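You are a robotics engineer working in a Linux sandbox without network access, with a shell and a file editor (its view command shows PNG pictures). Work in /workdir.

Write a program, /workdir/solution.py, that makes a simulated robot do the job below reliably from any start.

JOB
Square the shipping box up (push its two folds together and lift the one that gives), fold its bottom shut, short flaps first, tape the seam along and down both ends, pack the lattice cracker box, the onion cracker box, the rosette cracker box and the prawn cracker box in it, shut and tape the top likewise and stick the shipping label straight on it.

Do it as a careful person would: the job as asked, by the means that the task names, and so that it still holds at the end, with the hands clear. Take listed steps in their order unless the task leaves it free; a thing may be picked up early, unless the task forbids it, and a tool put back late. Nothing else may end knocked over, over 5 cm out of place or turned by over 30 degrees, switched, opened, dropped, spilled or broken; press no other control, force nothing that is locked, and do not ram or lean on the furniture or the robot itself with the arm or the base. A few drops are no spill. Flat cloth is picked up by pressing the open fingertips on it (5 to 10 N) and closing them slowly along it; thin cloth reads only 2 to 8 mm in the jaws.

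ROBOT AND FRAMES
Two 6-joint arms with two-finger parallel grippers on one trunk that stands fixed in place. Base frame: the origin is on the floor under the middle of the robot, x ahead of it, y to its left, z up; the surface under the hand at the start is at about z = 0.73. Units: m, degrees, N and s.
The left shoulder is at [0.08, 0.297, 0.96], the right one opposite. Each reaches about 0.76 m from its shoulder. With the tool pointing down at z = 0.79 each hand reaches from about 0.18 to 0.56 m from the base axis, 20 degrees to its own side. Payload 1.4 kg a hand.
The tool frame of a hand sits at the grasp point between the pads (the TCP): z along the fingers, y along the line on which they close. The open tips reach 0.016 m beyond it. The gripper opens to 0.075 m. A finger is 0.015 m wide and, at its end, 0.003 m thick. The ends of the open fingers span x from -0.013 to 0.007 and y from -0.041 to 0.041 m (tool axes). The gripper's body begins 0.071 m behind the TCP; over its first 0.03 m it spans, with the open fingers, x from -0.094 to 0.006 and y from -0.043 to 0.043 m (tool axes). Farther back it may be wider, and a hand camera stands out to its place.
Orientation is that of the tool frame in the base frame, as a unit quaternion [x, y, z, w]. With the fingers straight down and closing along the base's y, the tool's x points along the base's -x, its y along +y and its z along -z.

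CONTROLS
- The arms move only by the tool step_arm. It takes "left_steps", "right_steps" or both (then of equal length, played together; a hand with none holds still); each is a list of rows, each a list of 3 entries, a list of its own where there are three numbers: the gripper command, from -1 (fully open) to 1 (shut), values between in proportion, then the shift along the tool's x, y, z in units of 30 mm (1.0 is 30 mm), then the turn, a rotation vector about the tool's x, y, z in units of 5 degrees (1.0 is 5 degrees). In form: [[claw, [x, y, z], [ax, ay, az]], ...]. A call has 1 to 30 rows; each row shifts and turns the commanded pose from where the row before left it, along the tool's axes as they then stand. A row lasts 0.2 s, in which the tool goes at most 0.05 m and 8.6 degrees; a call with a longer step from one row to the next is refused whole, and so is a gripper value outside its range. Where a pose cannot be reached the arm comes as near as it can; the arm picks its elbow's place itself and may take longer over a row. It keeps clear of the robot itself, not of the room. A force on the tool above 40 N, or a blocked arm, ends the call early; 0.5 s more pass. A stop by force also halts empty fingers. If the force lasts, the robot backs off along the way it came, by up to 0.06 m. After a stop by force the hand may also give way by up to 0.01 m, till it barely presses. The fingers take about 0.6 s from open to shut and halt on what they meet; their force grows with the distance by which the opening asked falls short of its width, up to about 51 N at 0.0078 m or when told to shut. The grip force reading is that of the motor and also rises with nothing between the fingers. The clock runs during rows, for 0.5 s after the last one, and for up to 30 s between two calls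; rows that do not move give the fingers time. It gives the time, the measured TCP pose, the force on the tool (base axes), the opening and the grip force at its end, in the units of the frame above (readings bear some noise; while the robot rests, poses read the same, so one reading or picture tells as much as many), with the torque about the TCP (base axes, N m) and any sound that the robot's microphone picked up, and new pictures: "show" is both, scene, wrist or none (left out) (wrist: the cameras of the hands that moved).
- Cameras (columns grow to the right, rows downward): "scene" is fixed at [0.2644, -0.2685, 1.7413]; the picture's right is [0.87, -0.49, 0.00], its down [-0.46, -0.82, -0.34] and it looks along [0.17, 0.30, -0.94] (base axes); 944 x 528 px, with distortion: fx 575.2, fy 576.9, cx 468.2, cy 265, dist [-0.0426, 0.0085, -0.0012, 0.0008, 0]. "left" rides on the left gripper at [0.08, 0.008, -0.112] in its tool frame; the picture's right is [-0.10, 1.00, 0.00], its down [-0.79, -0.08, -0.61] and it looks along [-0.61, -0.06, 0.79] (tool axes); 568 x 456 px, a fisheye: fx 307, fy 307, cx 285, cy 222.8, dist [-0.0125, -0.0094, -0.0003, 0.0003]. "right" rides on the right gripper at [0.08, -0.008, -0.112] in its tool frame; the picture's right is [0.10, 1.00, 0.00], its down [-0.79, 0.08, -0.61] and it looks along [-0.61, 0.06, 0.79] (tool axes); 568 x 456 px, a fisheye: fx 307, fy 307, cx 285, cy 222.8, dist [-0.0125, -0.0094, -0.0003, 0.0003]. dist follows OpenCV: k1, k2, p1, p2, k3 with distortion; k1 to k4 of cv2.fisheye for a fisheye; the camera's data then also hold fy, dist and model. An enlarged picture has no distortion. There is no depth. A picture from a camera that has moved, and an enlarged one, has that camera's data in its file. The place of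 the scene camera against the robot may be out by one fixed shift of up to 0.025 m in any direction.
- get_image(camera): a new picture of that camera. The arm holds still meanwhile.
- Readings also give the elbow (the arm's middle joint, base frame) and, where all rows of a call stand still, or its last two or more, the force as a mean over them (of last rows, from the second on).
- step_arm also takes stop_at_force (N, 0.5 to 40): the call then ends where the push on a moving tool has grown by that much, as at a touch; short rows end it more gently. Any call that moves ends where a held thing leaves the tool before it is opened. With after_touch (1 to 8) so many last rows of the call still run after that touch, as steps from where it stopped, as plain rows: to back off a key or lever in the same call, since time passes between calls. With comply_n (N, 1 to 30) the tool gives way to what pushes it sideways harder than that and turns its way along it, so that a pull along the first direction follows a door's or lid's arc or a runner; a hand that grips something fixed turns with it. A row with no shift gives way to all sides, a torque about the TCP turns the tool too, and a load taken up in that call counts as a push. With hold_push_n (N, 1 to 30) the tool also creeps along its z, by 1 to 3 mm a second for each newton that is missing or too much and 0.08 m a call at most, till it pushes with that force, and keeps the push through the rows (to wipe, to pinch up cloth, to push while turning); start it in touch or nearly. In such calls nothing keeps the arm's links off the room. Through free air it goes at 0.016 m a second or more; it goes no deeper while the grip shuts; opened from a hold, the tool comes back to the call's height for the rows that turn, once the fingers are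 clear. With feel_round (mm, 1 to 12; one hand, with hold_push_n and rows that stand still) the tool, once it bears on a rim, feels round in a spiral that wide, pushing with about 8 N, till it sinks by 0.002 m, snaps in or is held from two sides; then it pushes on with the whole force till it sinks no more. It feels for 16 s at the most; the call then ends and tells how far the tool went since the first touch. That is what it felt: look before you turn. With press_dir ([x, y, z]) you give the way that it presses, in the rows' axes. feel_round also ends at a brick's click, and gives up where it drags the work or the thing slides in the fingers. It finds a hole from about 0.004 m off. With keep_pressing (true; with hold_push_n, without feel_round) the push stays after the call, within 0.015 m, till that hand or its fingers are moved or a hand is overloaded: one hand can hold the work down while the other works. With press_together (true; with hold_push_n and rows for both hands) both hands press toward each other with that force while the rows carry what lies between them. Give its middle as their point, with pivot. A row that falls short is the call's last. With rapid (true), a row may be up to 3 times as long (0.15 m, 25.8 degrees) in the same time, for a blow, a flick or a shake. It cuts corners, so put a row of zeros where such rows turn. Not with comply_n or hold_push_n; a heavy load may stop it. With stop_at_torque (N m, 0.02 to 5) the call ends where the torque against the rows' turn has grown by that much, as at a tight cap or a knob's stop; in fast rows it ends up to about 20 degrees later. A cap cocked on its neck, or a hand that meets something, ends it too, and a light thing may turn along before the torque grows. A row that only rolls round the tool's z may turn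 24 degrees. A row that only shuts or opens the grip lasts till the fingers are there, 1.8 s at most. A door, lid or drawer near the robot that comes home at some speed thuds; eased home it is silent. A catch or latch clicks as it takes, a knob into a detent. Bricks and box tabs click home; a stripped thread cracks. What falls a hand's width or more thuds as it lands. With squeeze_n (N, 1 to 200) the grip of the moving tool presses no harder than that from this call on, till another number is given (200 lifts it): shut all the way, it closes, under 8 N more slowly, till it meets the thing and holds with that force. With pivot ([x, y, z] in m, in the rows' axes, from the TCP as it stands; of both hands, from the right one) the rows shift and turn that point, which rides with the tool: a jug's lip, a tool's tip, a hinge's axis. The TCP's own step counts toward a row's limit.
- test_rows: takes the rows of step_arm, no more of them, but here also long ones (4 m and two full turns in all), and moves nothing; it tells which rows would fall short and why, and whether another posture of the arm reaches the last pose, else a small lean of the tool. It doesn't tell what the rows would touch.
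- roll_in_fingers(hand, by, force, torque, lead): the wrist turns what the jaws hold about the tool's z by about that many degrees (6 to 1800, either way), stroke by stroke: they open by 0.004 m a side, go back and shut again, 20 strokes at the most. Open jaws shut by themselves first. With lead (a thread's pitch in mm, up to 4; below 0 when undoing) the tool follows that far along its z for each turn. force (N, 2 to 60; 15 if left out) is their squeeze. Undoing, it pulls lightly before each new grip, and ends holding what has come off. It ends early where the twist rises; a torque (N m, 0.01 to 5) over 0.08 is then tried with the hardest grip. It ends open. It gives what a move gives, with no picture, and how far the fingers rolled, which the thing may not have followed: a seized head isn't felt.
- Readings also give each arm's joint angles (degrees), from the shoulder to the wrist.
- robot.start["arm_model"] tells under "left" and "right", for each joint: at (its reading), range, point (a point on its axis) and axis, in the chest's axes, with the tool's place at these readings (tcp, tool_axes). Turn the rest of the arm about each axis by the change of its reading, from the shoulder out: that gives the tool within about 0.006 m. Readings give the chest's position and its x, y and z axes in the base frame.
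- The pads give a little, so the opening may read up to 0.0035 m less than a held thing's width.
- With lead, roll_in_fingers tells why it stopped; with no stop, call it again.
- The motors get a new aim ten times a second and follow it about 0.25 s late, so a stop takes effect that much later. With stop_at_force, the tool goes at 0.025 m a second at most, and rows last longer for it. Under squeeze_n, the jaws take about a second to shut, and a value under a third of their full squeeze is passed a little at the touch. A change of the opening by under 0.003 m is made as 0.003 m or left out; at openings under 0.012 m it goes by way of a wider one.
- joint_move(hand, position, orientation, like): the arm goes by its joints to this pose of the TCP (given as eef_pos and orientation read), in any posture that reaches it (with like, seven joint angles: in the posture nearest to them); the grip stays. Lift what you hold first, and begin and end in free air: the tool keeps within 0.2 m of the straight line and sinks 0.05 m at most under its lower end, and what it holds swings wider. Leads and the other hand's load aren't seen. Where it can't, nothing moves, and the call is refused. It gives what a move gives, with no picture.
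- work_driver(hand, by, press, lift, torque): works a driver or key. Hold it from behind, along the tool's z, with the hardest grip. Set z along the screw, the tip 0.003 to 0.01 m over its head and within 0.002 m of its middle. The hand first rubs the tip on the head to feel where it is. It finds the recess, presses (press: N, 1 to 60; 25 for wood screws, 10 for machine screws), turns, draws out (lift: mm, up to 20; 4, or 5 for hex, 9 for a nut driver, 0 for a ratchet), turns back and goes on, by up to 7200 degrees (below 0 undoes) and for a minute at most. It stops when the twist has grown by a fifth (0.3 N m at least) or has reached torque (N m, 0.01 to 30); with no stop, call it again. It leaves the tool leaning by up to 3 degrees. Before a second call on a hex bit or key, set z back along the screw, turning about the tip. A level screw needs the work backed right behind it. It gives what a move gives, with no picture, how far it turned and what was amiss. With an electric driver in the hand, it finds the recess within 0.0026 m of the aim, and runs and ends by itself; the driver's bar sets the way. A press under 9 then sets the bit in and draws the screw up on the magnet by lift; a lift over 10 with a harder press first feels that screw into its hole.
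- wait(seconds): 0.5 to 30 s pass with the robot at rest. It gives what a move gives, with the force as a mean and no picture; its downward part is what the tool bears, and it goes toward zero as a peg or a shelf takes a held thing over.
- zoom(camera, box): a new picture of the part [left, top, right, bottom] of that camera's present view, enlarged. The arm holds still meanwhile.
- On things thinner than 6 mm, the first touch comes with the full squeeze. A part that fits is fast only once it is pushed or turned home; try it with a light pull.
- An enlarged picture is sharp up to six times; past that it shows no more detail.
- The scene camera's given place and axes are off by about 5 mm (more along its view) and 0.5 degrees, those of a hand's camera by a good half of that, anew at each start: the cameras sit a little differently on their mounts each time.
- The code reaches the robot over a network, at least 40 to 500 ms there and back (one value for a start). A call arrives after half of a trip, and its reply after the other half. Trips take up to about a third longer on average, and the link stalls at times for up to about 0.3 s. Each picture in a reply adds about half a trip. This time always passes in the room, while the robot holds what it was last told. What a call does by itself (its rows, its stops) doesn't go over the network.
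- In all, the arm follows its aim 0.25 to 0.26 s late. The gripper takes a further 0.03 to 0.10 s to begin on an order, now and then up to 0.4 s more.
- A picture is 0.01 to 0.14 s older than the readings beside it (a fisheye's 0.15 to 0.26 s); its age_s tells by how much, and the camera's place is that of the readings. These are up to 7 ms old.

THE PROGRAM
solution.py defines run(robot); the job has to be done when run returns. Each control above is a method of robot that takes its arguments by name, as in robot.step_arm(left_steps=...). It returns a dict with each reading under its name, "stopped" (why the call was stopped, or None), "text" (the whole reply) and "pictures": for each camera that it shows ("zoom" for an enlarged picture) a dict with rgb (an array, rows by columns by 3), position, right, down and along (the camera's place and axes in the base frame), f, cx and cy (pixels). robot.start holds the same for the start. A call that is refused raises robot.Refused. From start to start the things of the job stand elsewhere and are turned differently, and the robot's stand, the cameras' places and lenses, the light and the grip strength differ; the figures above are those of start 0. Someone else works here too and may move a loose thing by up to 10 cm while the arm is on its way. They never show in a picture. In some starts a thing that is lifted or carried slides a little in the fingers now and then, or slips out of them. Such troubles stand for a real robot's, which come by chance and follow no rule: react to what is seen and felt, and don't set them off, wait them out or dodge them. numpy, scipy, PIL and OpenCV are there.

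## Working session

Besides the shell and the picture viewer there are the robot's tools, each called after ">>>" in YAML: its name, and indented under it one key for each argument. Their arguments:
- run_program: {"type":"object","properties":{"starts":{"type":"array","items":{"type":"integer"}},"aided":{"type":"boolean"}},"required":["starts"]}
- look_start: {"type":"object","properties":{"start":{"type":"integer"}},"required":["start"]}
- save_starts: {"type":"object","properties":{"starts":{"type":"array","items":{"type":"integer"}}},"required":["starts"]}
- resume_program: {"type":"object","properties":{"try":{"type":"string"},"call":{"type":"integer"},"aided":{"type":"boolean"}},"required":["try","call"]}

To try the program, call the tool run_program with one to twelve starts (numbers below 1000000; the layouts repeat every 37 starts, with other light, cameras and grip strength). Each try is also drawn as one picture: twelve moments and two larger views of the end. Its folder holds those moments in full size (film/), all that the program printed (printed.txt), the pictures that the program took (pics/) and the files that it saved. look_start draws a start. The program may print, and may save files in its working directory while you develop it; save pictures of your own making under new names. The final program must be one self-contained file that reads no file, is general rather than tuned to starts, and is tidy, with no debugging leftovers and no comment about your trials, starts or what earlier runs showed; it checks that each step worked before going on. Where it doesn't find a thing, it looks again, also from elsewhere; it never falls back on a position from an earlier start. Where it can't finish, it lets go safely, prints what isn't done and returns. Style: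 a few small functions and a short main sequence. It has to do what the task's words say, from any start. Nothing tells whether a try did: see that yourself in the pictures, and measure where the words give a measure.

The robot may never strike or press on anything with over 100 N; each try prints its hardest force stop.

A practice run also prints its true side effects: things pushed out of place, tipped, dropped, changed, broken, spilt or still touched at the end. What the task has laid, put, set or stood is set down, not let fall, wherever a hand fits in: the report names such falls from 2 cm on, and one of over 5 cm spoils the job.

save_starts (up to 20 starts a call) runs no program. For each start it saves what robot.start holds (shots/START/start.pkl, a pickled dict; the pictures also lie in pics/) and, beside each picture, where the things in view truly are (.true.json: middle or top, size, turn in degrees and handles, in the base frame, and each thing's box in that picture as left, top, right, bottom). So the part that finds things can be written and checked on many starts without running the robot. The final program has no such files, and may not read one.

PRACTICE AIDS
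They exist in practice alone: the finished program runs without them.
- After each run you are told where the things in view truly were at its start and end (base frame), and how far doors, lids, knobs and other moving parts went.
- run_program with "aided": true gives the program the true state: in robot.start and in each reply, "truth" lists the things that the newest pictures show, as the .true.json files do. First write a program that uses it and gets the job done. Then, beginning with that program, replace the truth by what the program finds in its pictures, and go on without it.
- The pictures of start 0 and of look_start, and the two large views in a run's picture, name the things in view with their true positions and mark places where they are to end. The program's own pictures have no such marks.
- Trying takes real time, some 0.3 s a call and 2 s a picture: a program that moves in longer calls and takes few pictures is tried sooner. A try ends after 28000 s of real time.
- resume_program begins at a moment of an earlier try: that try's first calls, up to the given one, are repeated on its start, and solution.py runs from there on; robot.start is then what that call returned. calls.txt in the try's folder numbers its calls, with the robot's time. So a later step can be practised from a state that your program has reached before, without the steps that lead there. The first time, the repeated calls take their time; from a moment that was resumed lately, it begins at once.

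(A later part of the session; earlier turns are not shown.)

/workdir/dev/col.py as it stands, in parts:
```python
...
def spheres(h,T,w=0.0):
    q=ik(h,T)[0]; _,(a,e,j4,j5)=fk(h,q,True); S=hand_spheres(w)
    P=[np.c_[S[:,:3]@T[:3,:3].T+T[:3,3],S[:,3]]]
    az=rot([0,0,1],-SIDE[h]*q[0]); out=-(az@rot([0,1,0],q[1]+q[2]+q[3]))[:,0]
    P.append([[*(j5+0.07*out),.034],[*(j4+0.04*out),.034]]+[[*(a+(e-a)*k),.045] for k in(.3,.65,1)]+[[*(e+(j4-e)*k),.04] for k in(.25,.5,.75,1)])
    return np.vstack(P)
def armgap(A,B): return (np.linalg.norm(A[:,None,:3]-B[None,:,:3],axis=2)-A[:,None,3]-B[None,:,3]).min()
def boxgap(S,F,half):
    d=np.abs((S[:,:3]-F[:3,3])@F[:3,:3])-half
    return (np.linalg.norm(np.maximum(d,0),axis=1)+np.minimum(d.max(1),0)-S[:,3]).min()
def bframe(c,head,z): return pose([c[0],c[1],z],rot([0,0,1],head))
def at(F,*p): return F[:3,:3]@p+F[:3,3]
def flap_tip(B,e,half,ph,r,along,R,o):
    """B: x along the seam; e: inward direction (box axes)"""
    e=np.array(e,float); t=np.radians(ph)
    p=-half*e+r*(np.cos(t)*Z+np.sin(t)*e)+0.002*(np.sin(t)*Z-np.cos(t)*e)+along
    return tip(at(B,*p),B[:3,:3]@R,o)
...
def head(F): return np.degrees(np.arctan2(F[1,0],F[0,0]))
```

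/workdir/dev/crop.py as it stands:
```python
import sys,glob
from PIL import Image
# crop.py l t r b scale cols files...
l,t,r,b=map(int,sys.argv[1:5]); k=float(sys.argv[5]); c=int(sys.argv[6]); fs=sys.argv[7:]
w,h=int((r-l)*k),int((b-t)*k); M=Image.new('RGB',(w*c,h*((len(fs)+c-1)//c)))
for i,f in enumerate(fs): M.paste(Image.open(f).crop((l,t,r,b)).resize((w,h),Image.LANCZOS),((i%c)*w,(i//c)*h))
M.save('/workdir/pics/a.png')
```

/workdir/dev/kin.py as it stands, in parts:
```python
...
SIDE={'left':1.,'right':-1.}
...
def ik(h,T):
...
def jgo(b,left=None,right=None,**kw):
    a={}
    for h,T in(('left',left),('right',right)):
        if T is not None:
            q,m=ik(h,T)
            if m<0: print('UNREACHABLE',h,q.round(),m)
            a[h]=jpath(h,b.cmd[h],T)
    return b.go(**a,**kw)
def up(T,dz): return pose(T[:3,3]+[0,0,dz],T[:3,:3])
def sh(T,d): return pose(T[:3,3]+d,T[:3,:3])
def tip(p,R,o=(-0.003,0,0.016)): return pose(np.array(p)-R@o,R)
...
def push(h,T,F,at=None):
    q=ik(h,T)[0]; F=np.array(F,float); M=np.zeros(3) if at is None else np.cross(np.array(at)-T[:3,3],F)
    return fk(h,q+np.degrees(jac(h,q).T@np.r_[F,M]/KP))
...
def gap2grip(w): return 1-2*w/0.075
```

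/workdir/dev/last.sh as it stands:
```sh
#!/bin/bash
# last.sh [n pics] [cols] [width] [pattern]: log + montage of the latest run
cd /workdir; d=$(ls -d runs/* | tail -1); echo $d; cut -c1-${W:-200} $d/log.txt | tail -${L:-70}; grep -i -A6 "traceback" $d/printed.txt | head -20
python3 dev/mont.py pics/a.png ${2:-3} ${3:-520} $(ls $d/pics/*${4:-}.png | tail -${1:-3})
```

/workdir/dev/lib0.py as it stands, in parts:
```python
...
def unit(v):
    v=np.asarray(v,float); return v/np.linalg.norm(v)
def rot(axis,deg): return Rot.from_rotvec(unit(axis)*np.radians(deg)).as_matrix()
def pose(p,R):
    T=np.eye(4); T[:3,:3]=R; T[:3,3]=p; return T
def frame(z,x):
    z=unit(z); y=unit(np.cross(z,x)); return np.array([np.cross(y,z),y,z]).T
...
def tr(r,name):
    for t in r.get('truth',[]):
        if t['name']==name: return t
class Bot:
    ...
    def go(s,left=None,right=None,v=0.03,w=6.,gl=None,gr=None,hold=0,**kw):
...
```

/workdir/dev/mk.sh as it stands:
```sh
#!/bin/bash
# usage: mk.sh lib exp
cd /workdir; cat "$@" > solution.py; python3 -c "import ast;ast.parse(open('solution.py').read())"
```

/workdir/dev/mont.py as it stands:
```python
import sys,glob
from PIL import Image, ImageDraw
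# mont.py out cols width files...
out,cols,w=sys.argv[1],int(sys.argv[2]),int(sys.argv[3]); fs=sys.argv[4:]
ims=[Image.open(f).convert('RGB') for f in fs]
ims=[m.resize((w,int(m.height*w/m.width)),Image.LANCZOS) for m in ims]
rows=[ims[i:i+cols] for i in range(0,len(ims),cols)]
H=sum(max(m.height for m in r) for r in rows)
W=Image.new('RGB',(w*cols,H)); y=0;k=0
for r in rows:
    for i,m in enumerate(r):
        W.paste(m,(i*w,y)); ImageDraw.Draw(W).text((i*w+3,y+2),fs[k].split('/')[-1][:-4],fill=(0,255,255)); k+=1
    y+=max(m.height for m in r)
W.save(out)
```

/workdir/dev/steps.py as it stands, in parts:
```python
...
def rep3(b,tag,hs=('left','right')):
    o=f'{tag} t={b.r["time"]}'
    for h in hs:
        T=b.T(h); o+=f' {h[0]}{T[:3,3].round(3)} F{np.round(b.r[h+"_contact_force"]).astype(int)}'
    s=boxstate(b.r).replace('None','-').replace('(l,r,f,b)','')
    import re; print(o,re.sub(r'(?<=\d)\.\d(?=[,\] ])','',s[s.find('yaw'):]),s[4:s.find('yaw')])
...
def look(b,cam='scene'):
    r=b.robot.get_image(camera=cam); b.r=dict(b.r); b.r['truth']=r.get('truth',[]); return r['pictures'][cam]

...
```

View /workdir/pics/a.png

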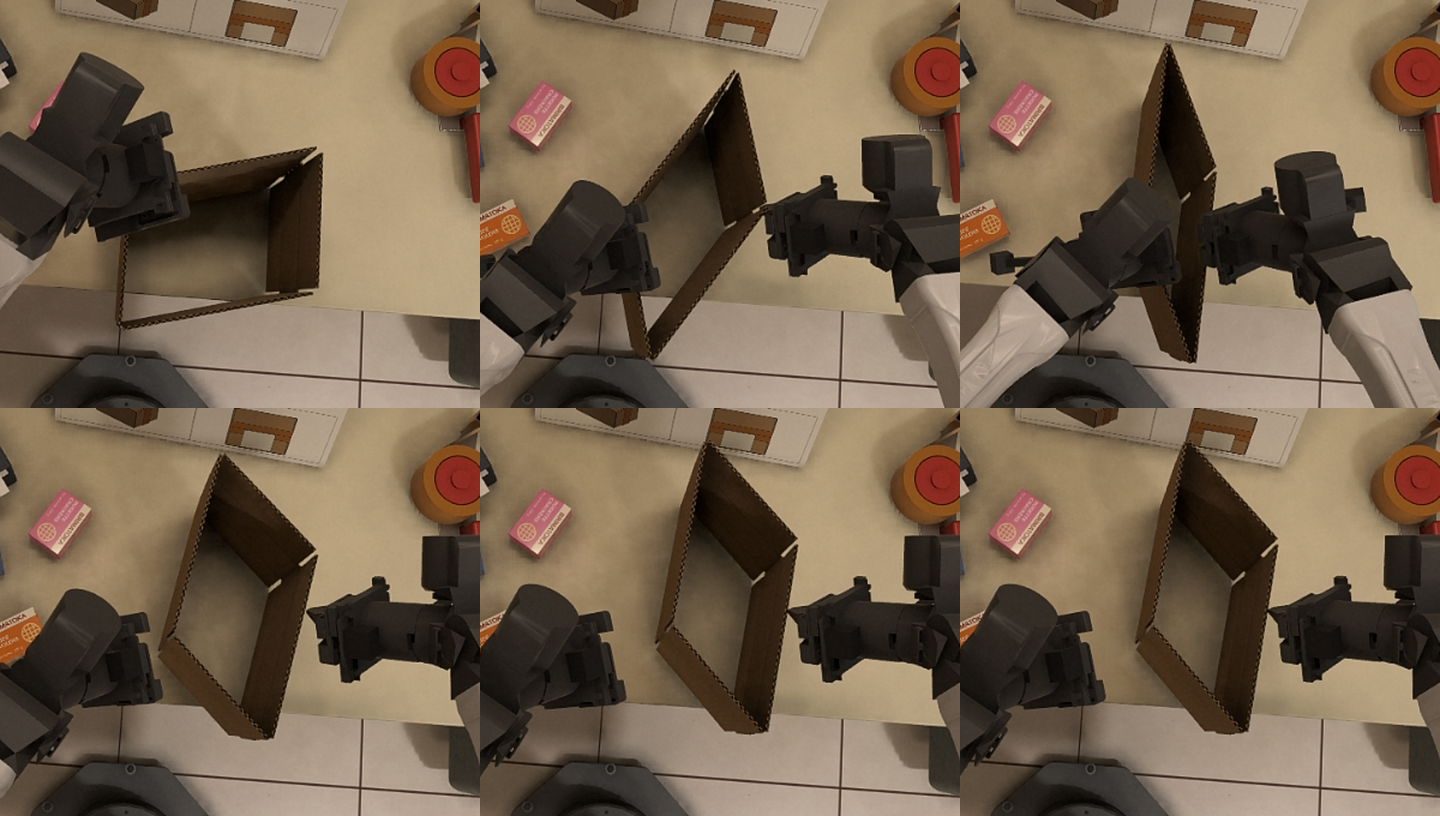

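```bash
cd /workdir
cat >> dev/col.py <<'EOF'
def short_pose(B,h,ph,r=0.055,fw=0,off=0.0,ln=None):
    s=SIDE[h]; e=np.array([s,0,0.]); ln=np.interp(ph,[0,70,135],[45,40,14]) if ln is None else ln
    R=rot([1,0,0],fw)@frame(-Z+np.tan(np.radians(ln))*e,-e)
    return flap_tip(B,e,0.11,ph,r,np.array([0,off,0]),R,(np.interp(ph,[30,90],[-0.013,0.007]),0,0.016))
def anchor_pose(B,h,side=-1,psi=40,along=0.06):
    s=SIDE[h]; e=np.array([s,0,0.]); R=frame(-Z+np.tan(np.radians(psi))*e,-e)
    return pose(at(B,-s*along,side*0.082,0.064),B[:3,:3]@R)
EOF
cat > /tmp/c1.py <<'EOF'
import os; os.chdir('/tmp')
exec(''.join(open('/workdir/dev/'+f).read()+'\n' for f in('lib0.py','kin.py','gun.py','steps.py','col.py')))
print=builtins.print
for c,hh in[((0.47,-0.08),-90),((0.47,-0.08),-100),((0.40,-0.08),-90),((0.38,-0.2),-110)]:
  for z in(0.907,0.83):
    B=bframe(c,hh,z); print(c,hh,z)
    long=[(B@pose([0,s*0.08,0.04],np.eye(3)),[0.11,0.002,0.044]) for s in(-1,1)]
    for h,o in(('right','left'),('left','right')):
      A=anchor_pose(B,o); SA=spheres(o,A); print('  anchor',o,ik(o,A)[0].round(),round(ik(o,A)[1]),end=' | ')
      for ph in(0,45,90,135):
        P=short_pose(B,h,ph,fw=0); S=spheres(h,P,0.07)
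        print(ph,round(ik(h,P)[1]),'%.3f'%armgap(S,SA),'%.3f'%min(boxgap(S,*o) for o in long),end=', ')
      print()
EOF
python3 /tmp/c1.py
```

```text
(0.47, -0.08) -90 0.907
  anchor left [ 37.  23.  82.  47.  59. -46.] 41 | 0 12 0.153 0.038, 45 20 0.109 0.036, 90 25 0.070 0.034, 135 25 0.059 0.034, 
  anchor right [ 15.  11.  97.  60.  52. -71.] 28 | 0 32 0.153 0.038, 45 33 0.109 0.036, 90 21 0.070 0.034, 135 -11 0.059 0.034, 
(0.47, -0.08) -90 0.83
  anchor left [ 37.  27.  96.  31.  59. -46.] 57 | 0 28 0.153 0.038, 45 36 0.109 0.036, 90 41 0.070 0.034, 135 40 0.059 0.034, 
  anchor right [ 15.  15. 110.  43.  52. -71.] 45 | 0 47 0.153 0.038, 45 49 0.109 0.036, 90 37 0.070 0.034, 135 18 0.059 0.034, 
(0.47, -0.08) -100 0.907
  anchor left [ 34.  29.  74.  59.  54. -60.] 29 | 0 28 0.153 0.038, 45 34 0.109 0.036, 90 35 0.070 0.034, 135 29 0.059 0.034, 
  anchor right [ 19.   5. 105.  48.  56. -55.] 40 | 0 10 0.153 0.038, 45 12 0.109 0.036, 90 -2 0.070 0.034, 135 -24 0.059 0.034, 
(0.47, -0.08) -100 0.83
  anchor left [ 34.  31.  88.  42.  54. -60.] 46 | 0 43 0.153 0.038, 45 49 0.109 0.036, 90 51 0.070 0.034, 135 44 0.059 0.034, 
  anchor right [ 19.  10. 118.  31.  56. -55.] 54 | 0 29 0.153 0.038, 45 32 0.109 0.036, 90 23 0.070 0.034, 135 6 0.059 0.034, 
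(0.4, -0.08) -90 0.907
  anchor left [ 44.  11. 100.  40.  62. -39.] 48 | 0 18 0.153 0.038, 45 28 0.109 0.036, 90 34 0.070 0.034, 135 34 0.059 0.034, 
  anchor right [ 19.  -4. 113.  56.  52. -66.] 32 | 0 42 0.153 0.038, 45 44 0.109 0.036, 90 39 0.070 0.034, 135 26 0.059 0.034, 
(0.4, -0.08) -90 0.83
  anchor left [ 44.  15. 112.  23.  62. -39.] 60 | 0 28 0.153 0.038, 45 40 0.109 0.036, 90 49 0.070 0.034, 135 50 0.059 0.034, 
  anchor right [ 19.   1. 127.  37.  52. -66.] 48 | 0 48 0.153 0.038, 45 54 0.109 0.036, 90 54 0.070 0.034, 135 41 0.059 0.034, 
(0.38, -0.2) -110 0.907
  anchor left [ 50.  35.  65.  57.  56. -53.] 31 | 0 17 0.153 0.038, 45 28 0.109 0.036, 90 38 0.070 0.034, 135 39 0.059 0.034, 
  anchor right [  1. -21. 127.  58.  53. -64.] 30 | 0 9 0.153 0.038, 45 -5 0.109 0.036, 90 -29 0.070 0.034, 135 -46 0.059 0.034, 
(0.38, -0.2) -110 0.83
  anchor left [ 50.  36.  80.  41.  56. -53.] 47 | 0 23 0.153 0.038, 45 38 0.109 0.036, 90 46 0.070 0.034, 135 49 0.059 0.034, 
  anchor right [  1. -17. 142.  38.  53. -64.] 33 | 0 31 0.153 0.038, 45 24 0.109 0.036, 90 4 0.070 0.034, 135 -30 0.059 0.034, 
```

```bash
cd /workdir; sed -i 's/\[0,70,135\],\[45,40,14\]) if ln is None/[0,90,140],[45,45,28]) if ln is None/' dev/col.py
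cat > dev/e22.py <<'EOF'
def hinge(b,n,k='bottom'):
    t=tr(b.r,f'shipping box {n} {k} flap'); a=unit(np.array(t['axis'])*[1,1,0]); return np.array(t['pivot']),a*np.sign(a@[1,-1,0])
def nearframe(b):
    look(b); p,a=hinge(b,'front'); return bframe(p+0.082*np.cross(Z,a),np.degrees(np.arctan2(a[1],a[0])),0.908)
def run(robot):
    b=Bot(robot,'030_start25'); look(b)
    p,a=hinge(b,'back'); B0=bframe(p,np.degrees(np.arctan2(a[1],a[0])),0.9); B1=bframe((0.53,-0.13),-85,0.9)
    L=B1@np.linalg.inv(B0)@b.cmd['left']
    b.go(left=[up(b.cmd['left'],0.025),up(L,0.025),L],v=0.02,w=6); rep3(b,'down',['left'])
    b.go(gl=-0.3,hold=3); b.go(left=sh(b.cmd['left'],0.08*Z+[-0.05,0.08,0]))
    B=nearframe(b); rep3(b,'free',[]); print(B[:3,3],head(B))
    A=anchor_pose(B,'left'); b.go(left=[up(A,0.06),A],gl=-0.6,v=0.02); b.go(gl=1,hold=3)
    B=bframe((0.475,-0.06),-92,0.908); A=anchor_pose(B,'left'); b.go(left=[up(b.cmd['left'],0.02),up(A,0.02),up(A,-0.005)],v=0.015); rep3(b,'anch',['left']); print(b.r['left_grip_width'])
    B=nearframe(b); print(B[:3,3],head(B))
    def wallp(th):
        t=np.radians(th); return tip(at(B,0.112+0.12*np.cos(t),-0.08+0.12*np.sin(t),-0.03),B[:3,:3]@rot([1,0,0],20)@frame([-1,0,-1],[1,0,0]),(-0.013,0,0.016))
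    W=wallp(35); jgo(b,right=sh(W,0.1*Z-[0.03,0,0]),gr=1); b.go(right=[wallp(th) for th in(35,60,90,110,130)],v=0.015,show='scene'); rep3(b,'over')
    b.go(right=[wallp(th) for th in(100,70,55)],v=0.02); rep3(b,'back')
    S=lambda ph,r=0.055: short_pose(B,'right',ph,r,off=0.01); a=B[:3,0]
    b.go(right=sh(S(0),0.06*a),gr=gap2grip(0.07),hold=2)
    for ph in(-15,0,10,20,30,45,60,75,90,110,125,140):
        b.go(right=S(ph),v=0.01,**({'show':'scene'} if ph in(45,90) else {})); rep3(b,ph)
    b.go(right=[S(110),S(80),S(50),sh(S(30),0.05*a+0.03*Z)],v=0.015,show='scene'); rep3(b,'rback')
    for k in(5,15): b.r=robot.wait(seconds=k); look(b); rep3(b,'wait',[])
EOF
dev/mk.sh dev/lib0.py dev/kin.py dev/gun.py dev/steps.py dev/col.py dev/e22.py
```

```text
(no output)
```

>>> resume_program:
  try: "030_start25"
  call: 28
  aided: true

```text
start 25: the program crashed; ended at 67 s after 2 calls; force stops 0; side effects: order carton back bottom is still touched; picture: runs/037_start25/film.png
truly, at the start (base frame, m): shipping box middle [0.487, -0.078, 0.732], turned -96.0 degrees; lattice cracker box middle [0.438, 0.198, 0.749], turned -59.0 degrees; shipping box inside top [0.443, -0.074, 0.813], turned -96.0 degrees; onion cracker box middle [0.428, 0.38, 0.749], turned -116.0 degrees; rosette cracker box middle [0.608, 0.143, 0.749], turned 148.0 degrees; prawn cracker box middle [0.547, 0.274, 0.749], turned -74.0 degrees; shipping label middle [0.665, 0.283, 0.805], turned -54.0 degrees; shipping box left bottom flap middle [0.403, -0.04, 0.738], turned to 0.0 degrees (shut 90.0, open 0.0); shipping box front bottom flap middle [0.396, -0.069, 0.732], turned to 0.0 degrees (shut 90.0, open 0.0); shipping box back bottom flap middle [0.381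, -0.229, 0.741], turned to 0.0 degrees (shut 90.0, open 0.0); shipping box left wall middle [0.49, -0.048, 0.738], turned to 2.0 degrees (shut 90.0, open 0.0); shipping box back wall middle [0.472, -0.238, 0.741], turned to 178.0 degrees (shut 90.0, open 0.0); label feeder middle [0.686, 0.298, 0.767], turned -54.0 degrees; shipping box left top flap middle [0.577, -0.057, 0.738], turned to 0.0 degrees (shut 90.0, open 0.0); shipping box front top flap middle [0.578, -0.087, 0.732], turned to 0.0 degrees (shut 90.0, open 0.0); shipping box back top flap middle [0.562, -0.247, 0.741], turned to 0.0 degrees (shut 90.0, open 0.0)
truly, at the end (base frame, m): shipping box middle [0.382, -0.152, 0.862], turned 0.0 degrees; lattice cracker box middle [0.438, 0.198, 0.749], turned -59.0 degrees; shipping box inside top [0.38, -0.07, 0.906], turned 0.0 degrees; onion cracker box middle [0.428, 0.38, 0.749], turned -116.0 degrees; rosette cracker box middle [0.612, 0.147, 0.749], turned 149.0 degrees; prawn cracker box middle [0.547, 0.274, 0.749], turned -74.0 degrees; shipping label middle [0.665, 0.283, 0.805], turned -54.0 degrees; shipping box back bottom flap middle [0.487, -0.033, 0.956], turned to 3.2 degrees (shut 90.0, open 0.0); shipping box left bottom flap middle [0.322, -0.09, 0.947], turned to 0.0 degrees (shut 90.0, open 0.0); shipping box back wall middle [0.49, -0.031, 0.865], turned to 132.7 degrees (shut 90.0, open 0.0); shipping box right bottom flap middle [0.545, -0.093, 0.954], turned to -0.7 degrees (shut 90.0, open 0.0); shipping box front bottom flap middle [0.379, -0.151, 0.953], turned to 0.6 degrees (shut 90.0, open 0.0); shipping box left wall middle [0.324, -0.09, 0.86], turned to 47.3 degrees (shut 90.0, open 0.0); shipping box right wall middle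 [0.547, -0.093, 0.867], turned to 47.3 degrees (shut 90.0, open 0.0); shipping box back top flap middle [0.493, -0.032, 0.773], turned to -0.0 degrees (shut 90.0, open 0.0); shipping box left top flap middle [0.326, -0.09, 0.773], turned to -1.3 degrees (shut 90.0, open 0.0)
truly, parts that move: shipping box left bottom flap turns from 90 (shut) to 0 (open) degrees: 0 at the start, 0 to 0 on the way, 0 at the end; shipping box front bottom flap turns from 90 (shut) to 0 (open) degrees: 0 at the start, 0 to 0.6 on the way, 0.6 at the end; shipping box back bottom flap turns from 90 (shut) to 0 (open) degrees: 0 at the start, 0 to 3.2 on the way, 3.2 at the end; shipping box left wall turns from 90 (shut) to 0 (open) degrees: 2 at the start, 2 to 47.3 on the way, 47.3 at the end; shipping box back wall turns from 90 (shut) to 0 (open) degrees: 178 at the start, 132.7 to 178 on the way, 132.7 at the end; shipping box left top flap turns from 90 (shut) to 0 (open) degrees: 0 at the start, -1.3 to 0 on the way, -1.3 at the end; shipping box front top flap turns from 90 (shut) to 0 (open) degrees: 0 at the start, 0 to 0 on the way, 0 at the end; shipping box back top flap turns from 90 (shut) to 0 (open) degrees: 0 at the start, 0 to 0 on the way, -0 at the end
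Traceback (most recent call last):
  File "solution.py", line 338, in run
    b.go(left=[up(b.cmd['left'],0.025),up(L,0.025),L],v=0.02,w=6); rep3(b,'down',['left'])
    ~~~~^^^^^^^^^^^^^^^^^^^^^^^^^^^^^^^^^^^^^^^^^^^^^^^^^^^^^^^^^
  File "solution.py", line 47, in go
    A=seq[h][-1]; seq[h]+=[within(h,lerp(A,paths[h][i],(k+1)/m)) for k in range(m)]
                           ~~~~~~^^^^^^^^^^^^^^^^^^^^^^^^^^^^^^^
  File "solution.py", line 188, in within
    assert m>-12,('unreachable',h,q.round(),m)
           ^^^^^
AssertionError: ('unreachable', 'left', array([ 35.,  61.,  14.,  72.,  66., -31.]), np.float64(-20.896610546360904))
```

```bash
cd /workdir; W=230 dev/last.sh 1; python3 dev/crop.py 380 100 780 440 1.0 3 $(ls $(ls -d runs/* | tail -1)/pics/*scene.png | tail -7 | head -6)
```

```text
runs/037_start25
  clamp left [ 36.  53.  28.  63.  70. -26.] -1
Traceback (most recent call last):
  File "solution.py", line 338, in run
    b.go(left=[up(b.cmd['left'],0.025),up(L,0.025),L],v=0.02,w=6); rep3(b,'down',['left'])
```

View /workdir/pics/a.png

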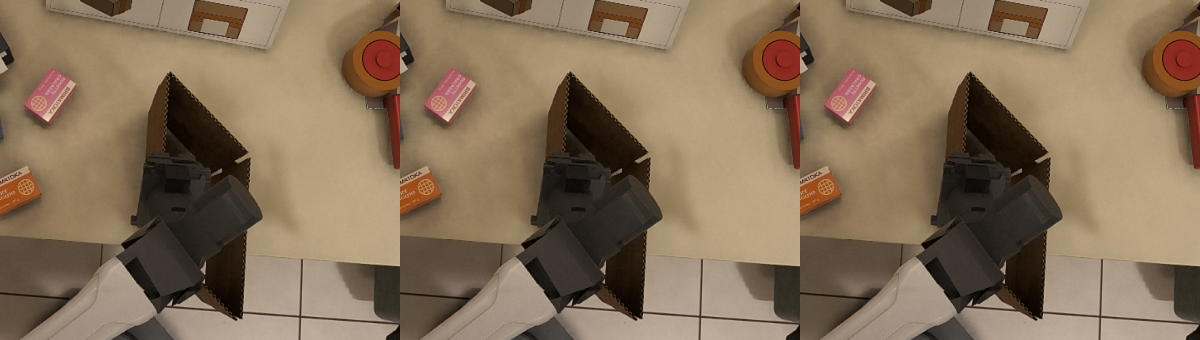

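```bash
cd /workdir; sed -i 's/B1=bframe((0.53,-0.13),-85,0.9)/B1=bframe((0.51,-0.05),-62,0.9)/' dev/e22.py; dev/mk.sh dev/lib0.py dev/kin.py dev/gun.py dev/steps.py dev/col.py dev/e22.py
```

```text
(no output)
```

>>> resume_program:
  try: "030_start25"
  call: 28
  aided: true

```text
start 25: the program ran to its end; ended at 141 s after 31 calls; force stops 0; side effects: order carton front bottom is still touched; picture: runs/038_start25/film.png
truly, at the start (base frame, m): shipping box middle [0.487, -0.078, 0.732], turned -96.0 degrees; lattice cracker box middle [0.438, 0.198, 0.749], turned -59.0 degrees; shipping box inside top [0.443, -0.074, 0.813], turned -96.0 degrees; onion cracker box middle [0.428, 0.38, 0.749], turned -116.0 degrees; rosette cracker box middle [0.608, 0.143, 0.749], turned 148.0 degrees; prawn cracker box middle [0.547, 0.274, 0.749], turned -74.0 degrees; shipping label middle [0.665, 0.283, 0.805], turned -54.0 degrees; shipping box left bottom flap middle [0.403, -0.04, 0.738], turned to 0.0 degrees (shut 90.0, open 0.0); shipping box front bottom flap middle [0.396, -0.069, 0.732], turned to 0.0 degrees (shut 90.0, open 0.0); shipping box back bottom flap middle [0.381, -0.229, 0.741], turned to 0.0 degrees (shut 90.0, open 0.0); shipping box left wall middle [0.49, -0.048, 0.738], turned to 2.0 degrees (shut 90.0, open 0.0); shipping box back wall middle [0.472, -0.238, 0.741], turned to 178.0 degrees (shut 90.0, open 0.0); label feeder middle [0.686, 0.298, 0.767], turned -54.0 degrees; shipping box left top flap middle [0.577, -0.057, 0.738], turned to 0.0 degrees (shut 90.0, open 0.0); shipping box front top flap middle [0.578, -0.087, 0.732], turned to 0.0 degrees (shut 90.0, open 0.0); shipping box back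 top flap middle [0.562, -0.247, 0.741], turned to 0.0 degrees (shut 90.0, open 0.0)
truly, at the end (base frame, m): shipping box middle [0.399, -0.044, 0.861], turned -90.0 degrees; lattice cracker box middle [0.438, 0.198, 0.749], turned -59.0 degrees; shipping box inside top [0.481, -0.043, 0.906], turned -90.0 degrees; onion cracker box middle [0.428, 0.38, 0.749], turned -116.0 degrees; rosette cracker box middle [0.612, 0.147, 0.749], turned 149.0 degrees; prawn cracker box middle [0.547, 0.274, 0.749], turned -74.0 degrees; shipping label middle [0.665, 0.283, 0.805], turned -54.0 degrees; shipping box right bottom flap middle [0.479, -0.173, 0.949], turned to 6.7 degrees (shut 90.0, open 0.0); shipping box front bottom flap middle [0.399, -0.044, 0.953], turned to 0.6 degrees (shut 90.0, open 0.0); shipping box left bottom flap middle [0.477, 0.047, 0.949], turned to -1.1 degrees (shut 90.0, open 0.0); shipping box left wall middle [0.477, 0.046, 0.861], turned to 73.4 degrees (shut 90.0, open 0.0); shipping box right wall middle [0.478, -0.178, 0.861], turned to 73.4 degrees (shut 90.0, open 0.0); shipping box back bottom flap middle [0.556, -0.088, 0.953], turned to 0.4 degrees (shut 90.0, open 0.0); shipping box back wall middle [0.556, -0.088, 0.861], turned to 106.6 degrees (shut 90.0, open 0.0); shipping box front top flap middle [0.398, -0.044, 0.77], turned to -1.0 degrees (shut 90.0, open 0.0); shipping box left top flap middle [0.477, 0.047, 0.774], turned to -1.2 degrees (shut 90.0, open 0.0)
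truly, parts that move: shipping box left bottom flap turns from 90 (shut) to 0 (open) degrees: 0 at the start, -1.1 to 0 on the way, -1.1 at the end; shipping box front bottom flap turns from 90 (shut) to 0 (open) degrees: 0 at the start, -0.5 to 0.9 on the way, 0.6 at the end; shipping box back bottom flap turns from 90 (shut) to 0 (open) degrees: 0 at the start, 0 to 3.2 on the way, 0.4 at the end; shipping box left wall turns from 90 (shut) to 0 (open) degrees: 2 at the start, 2 to 98.9 on the way, 73.4 at the end; shipping box back wall turns from 90 (shut) to 0 (open) degrees: 178 at the start, 81.1 to 178 on the way, 106.6 at the end; shipping box left top flap turns from 90 (shut) to 0 (open) degrees: 0 at the start, -1.3 to 0 on the way, -1.2 at the end; shipping box front top flap turns from 90 (shut) to 0 (open) degrees: 0 at the start, -1.6 to 0.9 on the way, -1 at the end; shipping box back top flap turns from 90 (shut) to 0 (open) degrees: 0 at the start, 0 to 0.6 on the way, 0.4 at the end
```

```bash
cd /workdir; W=230 dev/last.sh 1; python3 dev/crop.py 380 100 780 440 1.0 3 $(ls $(ls -d runs/* | tail -1)/pics/*scene.png | tail -7 | head -6)
```

```text
runs/038_start25
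down t=71.0 l[ 0.48  -0.006  0.985] F[ 1 -1  2] yaw -60 tilt 90 wall 51 bot [0, -0, 0, 0] top [-1, -, -, -0] [0.346, -0.027, 0.862] 
free t=75.3 yaw -60 tilt 90 wall 51 bot [0, -0, 0, 0] top [-1, -, 0, -] [0.346, -0.026, 0.861] 
[0.4174 0.0142 0.908 ] -60.61098853367965
anch t=83.5 l[0.395 0.002 0.977] F[0 0 2] yaw -91 tilt 90 wall 54 bot [-1, -0, 0, 0] top [-1, -, 0, -] [0.393, -0.057, 0.862] 
0.0025
[ 0.475  -0.0586  0.908 ] -91.1457628381751
over t=94.8 l[0.399 0.019 0.977] F[-2  9  5] r[ 0.512 -0.158  0.883] F[  6 -14   1] yaw -89 tilt 90 wall 98 bot [-1, 17, -0, 0] top [-, 0, -, 0] [0.401, -0.037, 0.861] 
back t=97.8 l[0.396 0.012 0.977] F[0 1 4] r[ 0.489 -0.26   0.874] F[2 0 0] yaw -90 tilt 90 wall 69 bot [-1, 5, 0, 0] top [-, 0, -, 0] [0.396, -0.044, 0.862] 
-15 t=101.7 l[0.396 0.012 0.977] F[0 2 3] r[ 0.481 -0.21   0.96 ] F[ 2 -2  1] yaw -90 tilt 90 wall 69 bot [-1, 5, 0, 0] top [-, 0, -0, -] [0.397, -0.044, 0.861] 
0 t=102.9 l[0.396 0.012 0.977] F[-1  1  3] r[ 0.482 -0.198  0.96 ] F[ 3 -2  1] yaw -90 tilt 90 wall 74 bot [-1, 5, 0, 0] top [-, 0, -0, -] [0.397, -0.044, 0.861] 
10 t=104.0 l[0.396 0.012 0.977] F[-1  2  5] r[ 0.482 -0.189  0.96 ] F[ 2 -2  0] yaw -90 tilt 90 wall 78 bot [-1, 7, 0, 0] top [-, 0, -0, -] [0.397, -0.044, 0.861] 
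20 t=105.0 l[0.396 0.012 0.977] F[0 2 3] r[ 0.483 -0.179  0.959] F[ 3 -2  1] yaw -90 tilt 90 wall 82 bot [-1, 7, 0, 0] top [-, 0, -0, -] [0.397, -0.044, 0.861] 
30 t=106.0 l[0.396 0.012 0.977] F[0 2 3] r[ 0.484 -0.171  0.955] F[ 2 -2  1] yaw -90 tilt 90 wall 87 bot [-1, 7, 0, 0] top [-, 0, -0, -] [0.397, -0.044, 0.861] 
45 t=107.3 l[0.396 0.012 0.977] F[0 3 3] r[ 0.486 -0.167  0.95 ] F[ 2 -5  2] yaw -90 tilt 90 wall 87 bot [-1, 11, 0, 0] top [-, 0, -0, -] [0.397, -0.044, 0.861] 
60 t=108.7 l[0.397 0.012 0.977] F[-1  2  5] r[ 0.491 -0.158  0.942] F[ 3 -6  2] yaw -90 tilt 90 wall 97 bot [-1, 12, 0, 0] top [-, 0, -0, -] [0.397, -0.044, 0.861] 
75 t=109.9 l[0.397 0.012 0.977] F[0 4 5] r[ 0.497 -0.159  0.934] F[ 3 -6  2] yaw -90 tilt 90 wall 97 bot [-1, 12, 0, 0] top [-, 0, -0, -] [0.397, -0.044, 0.861] 
90 t=111.2 l[0.397 0.013 0.977] F[-1  4  4] r[ 0.5   -0.158  0.928] F[ 1 -9  2] yaw -89 tilt 90 wall 98 bot [-1, 12, 0, 0] top [-, 0, -0, -] [0.398, -0.044, 0.861] 
110 t=112.6 l[0.397 0.013 0.977] F[-2  6  4] r[ 0.499 -0.158  0.918] F[  1 -11   5] yaw -89 tilt 90 wall 98 bot [-1, 13, 0, 0] top [-, 0, -0, -] [0.398, -0.043, 0.861] 
125 t=113.8 l[0.398 0.014 0.977] F[-2  5  4] r[ 0.5   -0.157  0.919] F[  1 -11  11] yaw -89 tilt 90 wall 98 bot [-1, 16, -0, 0] top [-, 0, -1, -] [0.399, -0.042, 0.861] 
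140 t=115.0 l[0.399 0.015 0.977] F[-2  6  4] r[ 0.501 -0.157  0.919] F[ -1 -11  12] yaw -89 tilt 90 wall 98 bot [-1, 19, -0, 0] top [-, 0, -1, -] [0.4, -0.041, 0.861] 
rback t=118.3 l[0.398 0.014 0.977] F[0 2 3] r[ 0.481 -0.214  0.991] F[-3  1 -2] yaw -89 tilt 90 wall 76 bot [-1, 6, 0, 0] top [-1, -, -1, -] [0.399, -0.042, 0.861] 
wait t=124.3 yaw -89 tilt 90 wall 76 bot [-1, 6, 0, 0] top [-1, -, -1, -] [0.399, -0.043, 0.861] 
wait t=140.6 yaw -90 tilt 90 wall 73 bot [-1, 6, 0, 0] top [-1, -, -1, -] [0.399, -0.044, 0.861] 
```

View /workdir/pics/a.png

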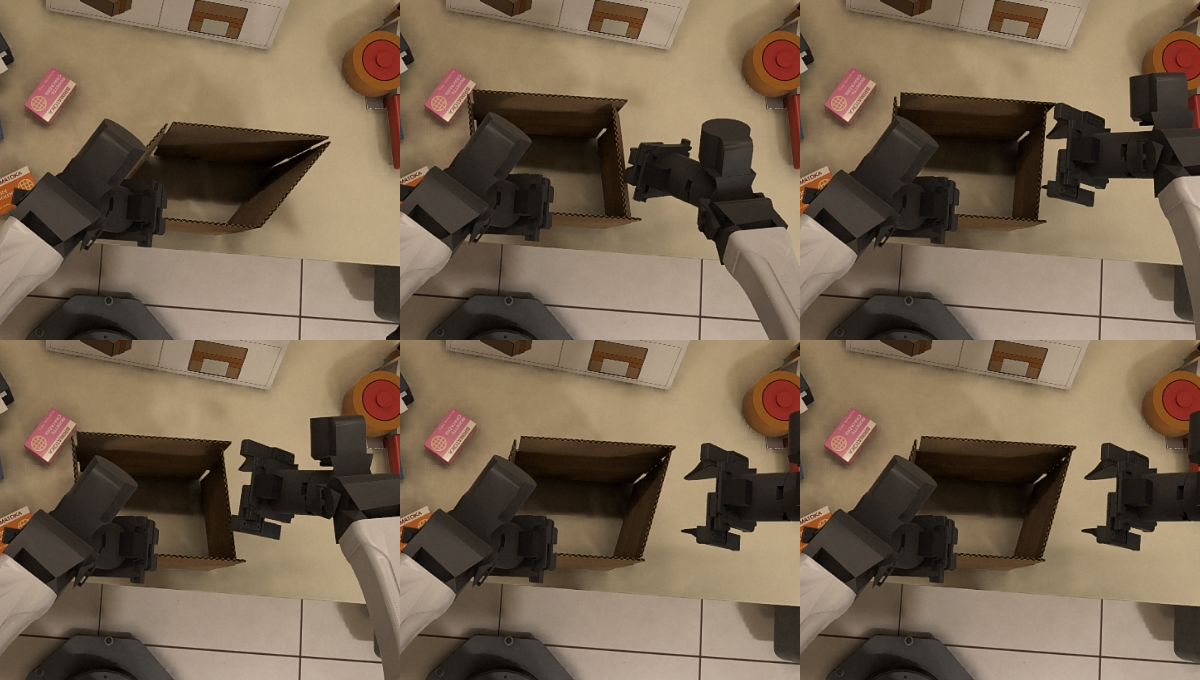

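```bash
cd /workdir; grep -n "" runs/038_start25/calls.txt | sed -n 28,42p
cat >> dev/col.py <<'EOF'
def hinge(b,n,k='bottom'):
    t=tr(b.r,f'shipping box {n} {k} flap'); a=unit(np.array(t['axis'])*[1,1,0]); return np.array(t['pivot']),a*np.sign(a@[1,-1,0])
def nearframe(b):
    look(b); p,a=hinge(b,'front'); return bframe(p+0.082*np.cross(Z,a),np.degrees(np.arctan2(a[1],a[0])),0.908)
EOF
cat > dev/e23.py <<'EOF'
def fold_short(b,B,h,A,F=4.5,show=()):
    o='left' if h=='right' else 'right'; e=SIDE[h]*B[:3,0]
    def S(ph,f):
        T=short_pose(B,h,ph,np.interp(ph,[0,60,140],[0.068,0.062,0.055]),off=np.interp(ph,[45,85],[-0.033,0]),fw=np.interp(ph,[45,100],[10,0])); t=np.radians(ph)
        n=np.cos(t)*e-np.sin(t)*Z
        return {h:push(h,T,f*n),o:push(o,A,-f*np.cos(t)*e)}
    T=S(0,0)[h]; jgo(b,**{h:sh(T,-0.08*e+0.04*Z),'g'+h[0]:1}); b.go(**{h:sh(T,-0.05*e)})
    for ph,f in((0,0),(0,F*.6),(10,F),(20,F),(30,F),(45,F),(60,F),(75,F),(90,F),(110,F),(125,F),(140,F)):
        b.go(**S(ph,f),v=0.01,**({'show':'scene'} if ph in show else {})); rep3(b,ph)
    b.go(**{h:[S(110,0)[h],S(80,0)[h],S(50,0)[h],sh(S(30,0)[h],-0.05*e+0.03*Z)],o:[A]*4},v=0.015,show='scene'); rep3(b,'back')
def run(robot):
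    b=Bot(robot,'038_start25'); B=nearframe(b); print(B[:3,3],head(B))
    fold_short(b,B,'right',b.cmd['left'],show=(30,60,90,140))
    for k in(5,15): b.r=robot.wait(seconds=k); look(b); rep3(b,'wait',[])
EOF
dev/mk.sh dev/lib0.py dev/kin.py dev/gun.py dev/steps.py dev/col.py dev/e23.py
```

```text
28:28 65.8 s step_arm
29:29 66.5 s get_image
30:30 67.0 s get_image
31:31 71.0 s step_arm
32:32 73.5 s step_arm
33:33 75.3 s step_arm
34:34 75.6 s get_image
35:35 78.6 s step_arm
36:36 80.7 s step_arm
37:37 83.5 s step_arm
38:38 83.9 s get_image
39:39 89.5 s step_arm
40:40 94.8 s step_arm
41:41 97.8 s step_arm
42:42 99.9 s step_arm
```

>>> resume_program:
  try: "038_start25"
  call: 38
  aided: true

```text
start 25: the program ran to its end; ended at 135 s after 21 calls; force stops 0; side effects: order carton front bottom is still touched; picture: runs/039_start25/film.png
truly, at the start (base frame, m): shipping box middle [0.487, -0.078, 0.732], turned -96.0 degrees; lattice cracker box middle [0.438, 0.198, 0.749], turned -59.0 degrees; shipping box inside top [0.443, -0.074, 0.813], turned -96.0 degrees; onion cracker box middle [0.428, 0.38, 0.749], turned -116.0 degrees; rosette cracker box middle [0.608, 0.143, 0.749], turned 148.0 degrees; prawn cracker box middle [0.547, 0.274, 0.749], turned -74.0 degrees; shipping label middle [0.665, 0.283, 0.805], turned -54.0 degrees; shipping box left bottom flap middle [0.403, -0.04, 0.738], turned to 0.0 degrees (shut 90.0, open 0.0); shipping box front bottom flap middle [0.396, -0.069, 0.732], turned to 0.0 degrees (shut 90.0, open 0.0); shipping box back bottom flap middle [0.381, -0.229, 0.741], turned to 0.0 degrees (shut 90.0, open 0.0); shipping box left wall middle [0.49, -0.048, 0.738], turned to 2.0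 degrees (shut 90.0, open 0.0); shipping box back wall middle [0.472, -0.238, 0.741], turned to 178.0 degrees (shut 90.0, open 0.0); label feeder middle [0.686, 0.298, 0.767], turned -54.0 degrees; shipping box left top flap middle [0.577, -0.057, 0.738], turned to 0.0 degrees (shut 90.0, open 0.0); shipping box front top flap middle [0.578, -0.087, 0.732], turned to 0.0 degrees (shut 90.0, open 0.0); shipping box back top flap middle [0.562, -0.247, 0.741], turned to 0.0 degrees (shut 90.0, open 0.0)
truly, at the end (base frame, m): shipping box middle [0.408, -0.049, 0.863], turned -89.0 degrees; lattice cracker box middle [0.438, 0.198, 0.749], turned -59.0 degrees; shipping box inside top [0.489, -0.047, 0.909], turned -89.0 degrees; onion cracker box middle [0.428, 0.38, 0.749], turned -116.0 degrees; rosette cracker box middle [0.612, 0.147, 0.749], turned 149.0 degrees; prawn cracker box middle [0.547, 0.274, 0.749], turned -74.0 degrees; shipping label middle [0.665, 0.283, 0.805], turned -54.0 degrees; shipping box right bottom flap middle [0.476, -0.203, 0.954], turned to 1.4 degrees (shut 90.0, open 0.0); shipping box front bottom flap middle [0.406, -0.048, 0.954], turned to -0.5 degrees (shut 90.0, open 0.0); shipping box left bottom flap middle [0.475, 0.02, 0.95], turned to -1.1 degrees (shut 90.0, open 0.0); shipping box left wall middle [0.476, 0.018, 0.863], turned to 55.4 degrees (shut 90.0, open 0.0); shipping box right wall middle [0.477, -0.205, 0.867], turned to 55.4 degrees (shut 90.0, open 0.0); shipping box back bottom flap middle [0.545, -0.136, 0.958], turned to -1.4 degrees (shut 90.0, open 0.0); shipping box back wall middle [0.545, -0.138, 0.866], turned to 124.6 degrees (shut 90.0, open 0.0); shipping box left top flap middle [0.478, 0.017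, 0.775], turned to -1.3 degrees (shut 90.0, open 0.0); shipping box front top flap middle [0.409, -0.051, 0.772], turned to 0.3 degrees (shut 90.0, open 0.0)
truly, parts that move: shipping box left bottom flap turns from 90 (shut) to 0 (open) degrees: 0 at the start, -1.1 to 0 on the way, -1.1 at the end; shipping box front bottom flap turns from 90 (shut) to 0 (open) degrees: 0 at the start, -2.8 to 0.9 on the way, -0.5 at the end; shipping box back bottom flap turns from 90 (shut) to 0 (open) degrees: 0 at the start, -7.4 to 3.2 on the way, -1.4 at the end; shipping box left wall turns from 90 (shut) to 0 (open) degrees: 2 at the start, 2 to 62.2 on the way, 55.4 at the end; shipping box back wall turns from 90 (shut) to 0 (open) degrees: 178 at the start, 117.8 to 178 on the way, 124.6 at the end; shipping box left top flap turns from 90 (shut) to 0 (open) degrees: 0 at the start, -1.3 to 0 on the way, -1.3 at the end; shipping box front top flap turns from 90 (shut) to 0 (open) degrees: 0 at the start, 0 to 0.9 on the way, 0.3 at the end; shipping box back top flap turns from 90 (shut) to 0 (open) degrees: 0 at the start, 0 to 4.2 on the way, 4.2 at the end
```

```bash
cd /workdir; W=230 dev/last.sh 1; python3 dev/crop.py 380 100 780 440 1.0 3 $(ls $(ls -d runs/* | tail -1)/pics/*scene.png | tail -7 | head -6)
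```

```text
runs/039_start25
[ 0.475  -0.0586  0.908 ] -91.1457628381751
0 t=93.0 l[0.398 0.004 0.977] F[1 1 1] r[ 0.435 -0.198  0.974] F[ 1 -3  0] yaw -90 tilt 90 wall 59 bot [-1, 4, 0, -0] top [-1, 0, -, -] [0.398, -0.053, 0.861] 
0 t=94.3 l[0.398 0.003 0.977] F[1 2 4] r[ 0.434 -0.193  0.975] F[-1 -1 -1] yaw -90 tilt 90 wall 59 bot [-1, 6, 0, -1] top [-1, 0, -, -] [0.399, -0.054, 0.862] 
10 t=95.6 l[0.403 0.001 0.978] F[2 4 3] r[ 0.429 -0.178  0.973] F[-2 -4  0] yaw -88 tilt 90 wall 62 bot [-1, 11, -0, -3] top [-1, 0, -, -] [0.406, -0.055, 0.862] 
20 t=96.8 l[0.405 0.003 0.978] F[1 4 3] r[ 0.425 -0.172  0.968] F[-2 -4  2] yaw -88 tilt 90 wall 60 bot [-1, 12, -0, -4] top [-1, 0, -, -] [0.409, -0.053, 0.862] 
30 t=98.1 l[0.407 0.005 0.978] F[2 5 2] r[ 0.424 -0.169  0.959] F[-3 -7  3] yaw -87 tilt 90 wall 58 bot [-1, 13, -0, -5] top [-1, 0, -, -] [0.412, -0.051, 0.861] 
45 t=99.5 l[0.412 0.012 0.977] F[1 9 2] r[ 0.427 -0.162  0.952] F[ -2 -10   6] yaw -87 tilt 90 wall 55 bot [-1, 8, -1, -2] top [-1, 0, -, -] [0.419, -0.043, 0.861] 
60 t=101.0 l[0.417 0.018 0.977] F[3 9 3] r[ 0.436 -0.155  0.948] F[ -6 -11   7] yaw -85 tilt 90 wall 50 bot [-1, 5, -1, -1] top [-1, -0, -, -] [0.426, -0.036, 0.861] 
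75 t=102.6 l[0.422 0.024 0.977] F[2 9 3] r[ 0.447 -0.149  0.936] F[ -7 -10   6] yaw -83 tilt 90 wall 45 bot [-1, 7, -1, -3] top [-1, -0, -, -] [0.433, -0.03, 0.861] 
90 t=103.8 l[0.426 0.028 0.977] F[3 8 4] r[ 0.456 -0.145  0.932] F[ -8 -11   8] yaw -82 tilt 90 wall 42 bot [-1, 8, -2, -4] top [-, -1, -, 4] [0.44, -0.025, 0.861] 
110 t=105.4 l[0.428 0.031 0.977] F[3 6 2] r[ 0.462 -0.148  0.926] F[ -8 -11  12] yaw -81 tilt 90 wall 40 bot [-1, 10, -2, -6] top [-, -1, -, 4] [0.443, -0.022, 0.861] 
125 t=106.7 l[0.429 0.032 0.976] F[4 6 3] r[ 0.464 -0.155  0.921] F[ -7 -10  13] yaw -81 tilt 90 wall 39 bot [-1, 11, -2, -7] top [-, -1, -, 4] [0.444, -0.021, 0.861] 
140 t=107.9 l[0.429 0.033 0.976] F[5 3 4] r[ 0.465 -0.16   0.921] F[ -7 -10  16] yaw -81 tilt 90 wall 39 bot [-1, 11, -2, -7] top [-, -1, -, 4] [0.444, -0.021, 0.861] 
back t=112.0 l[0.405 0.01  0.978] F[0 1 2] r[ 0.436 -0.207  0.988] F[-1  1 -1] yaw -89 tilt 89 wall 55 bot [-1, 1, -0, -1] top [-1, -, 0, -] [0.409, -0.048, 0.864] 
wait t=118.0 yaw -89 tilt 89 wall 55 bot [-1, 1, -0, -1] top [-1, -, 0, -] [0.409, -0.049, 0.863] 
wait t=134.3 yaw -89 tilt 89 wall 55 bot [-1, 1, -0, -1] top [-1, -, 0, -] [0.408, -0.049, 0.863] 
```

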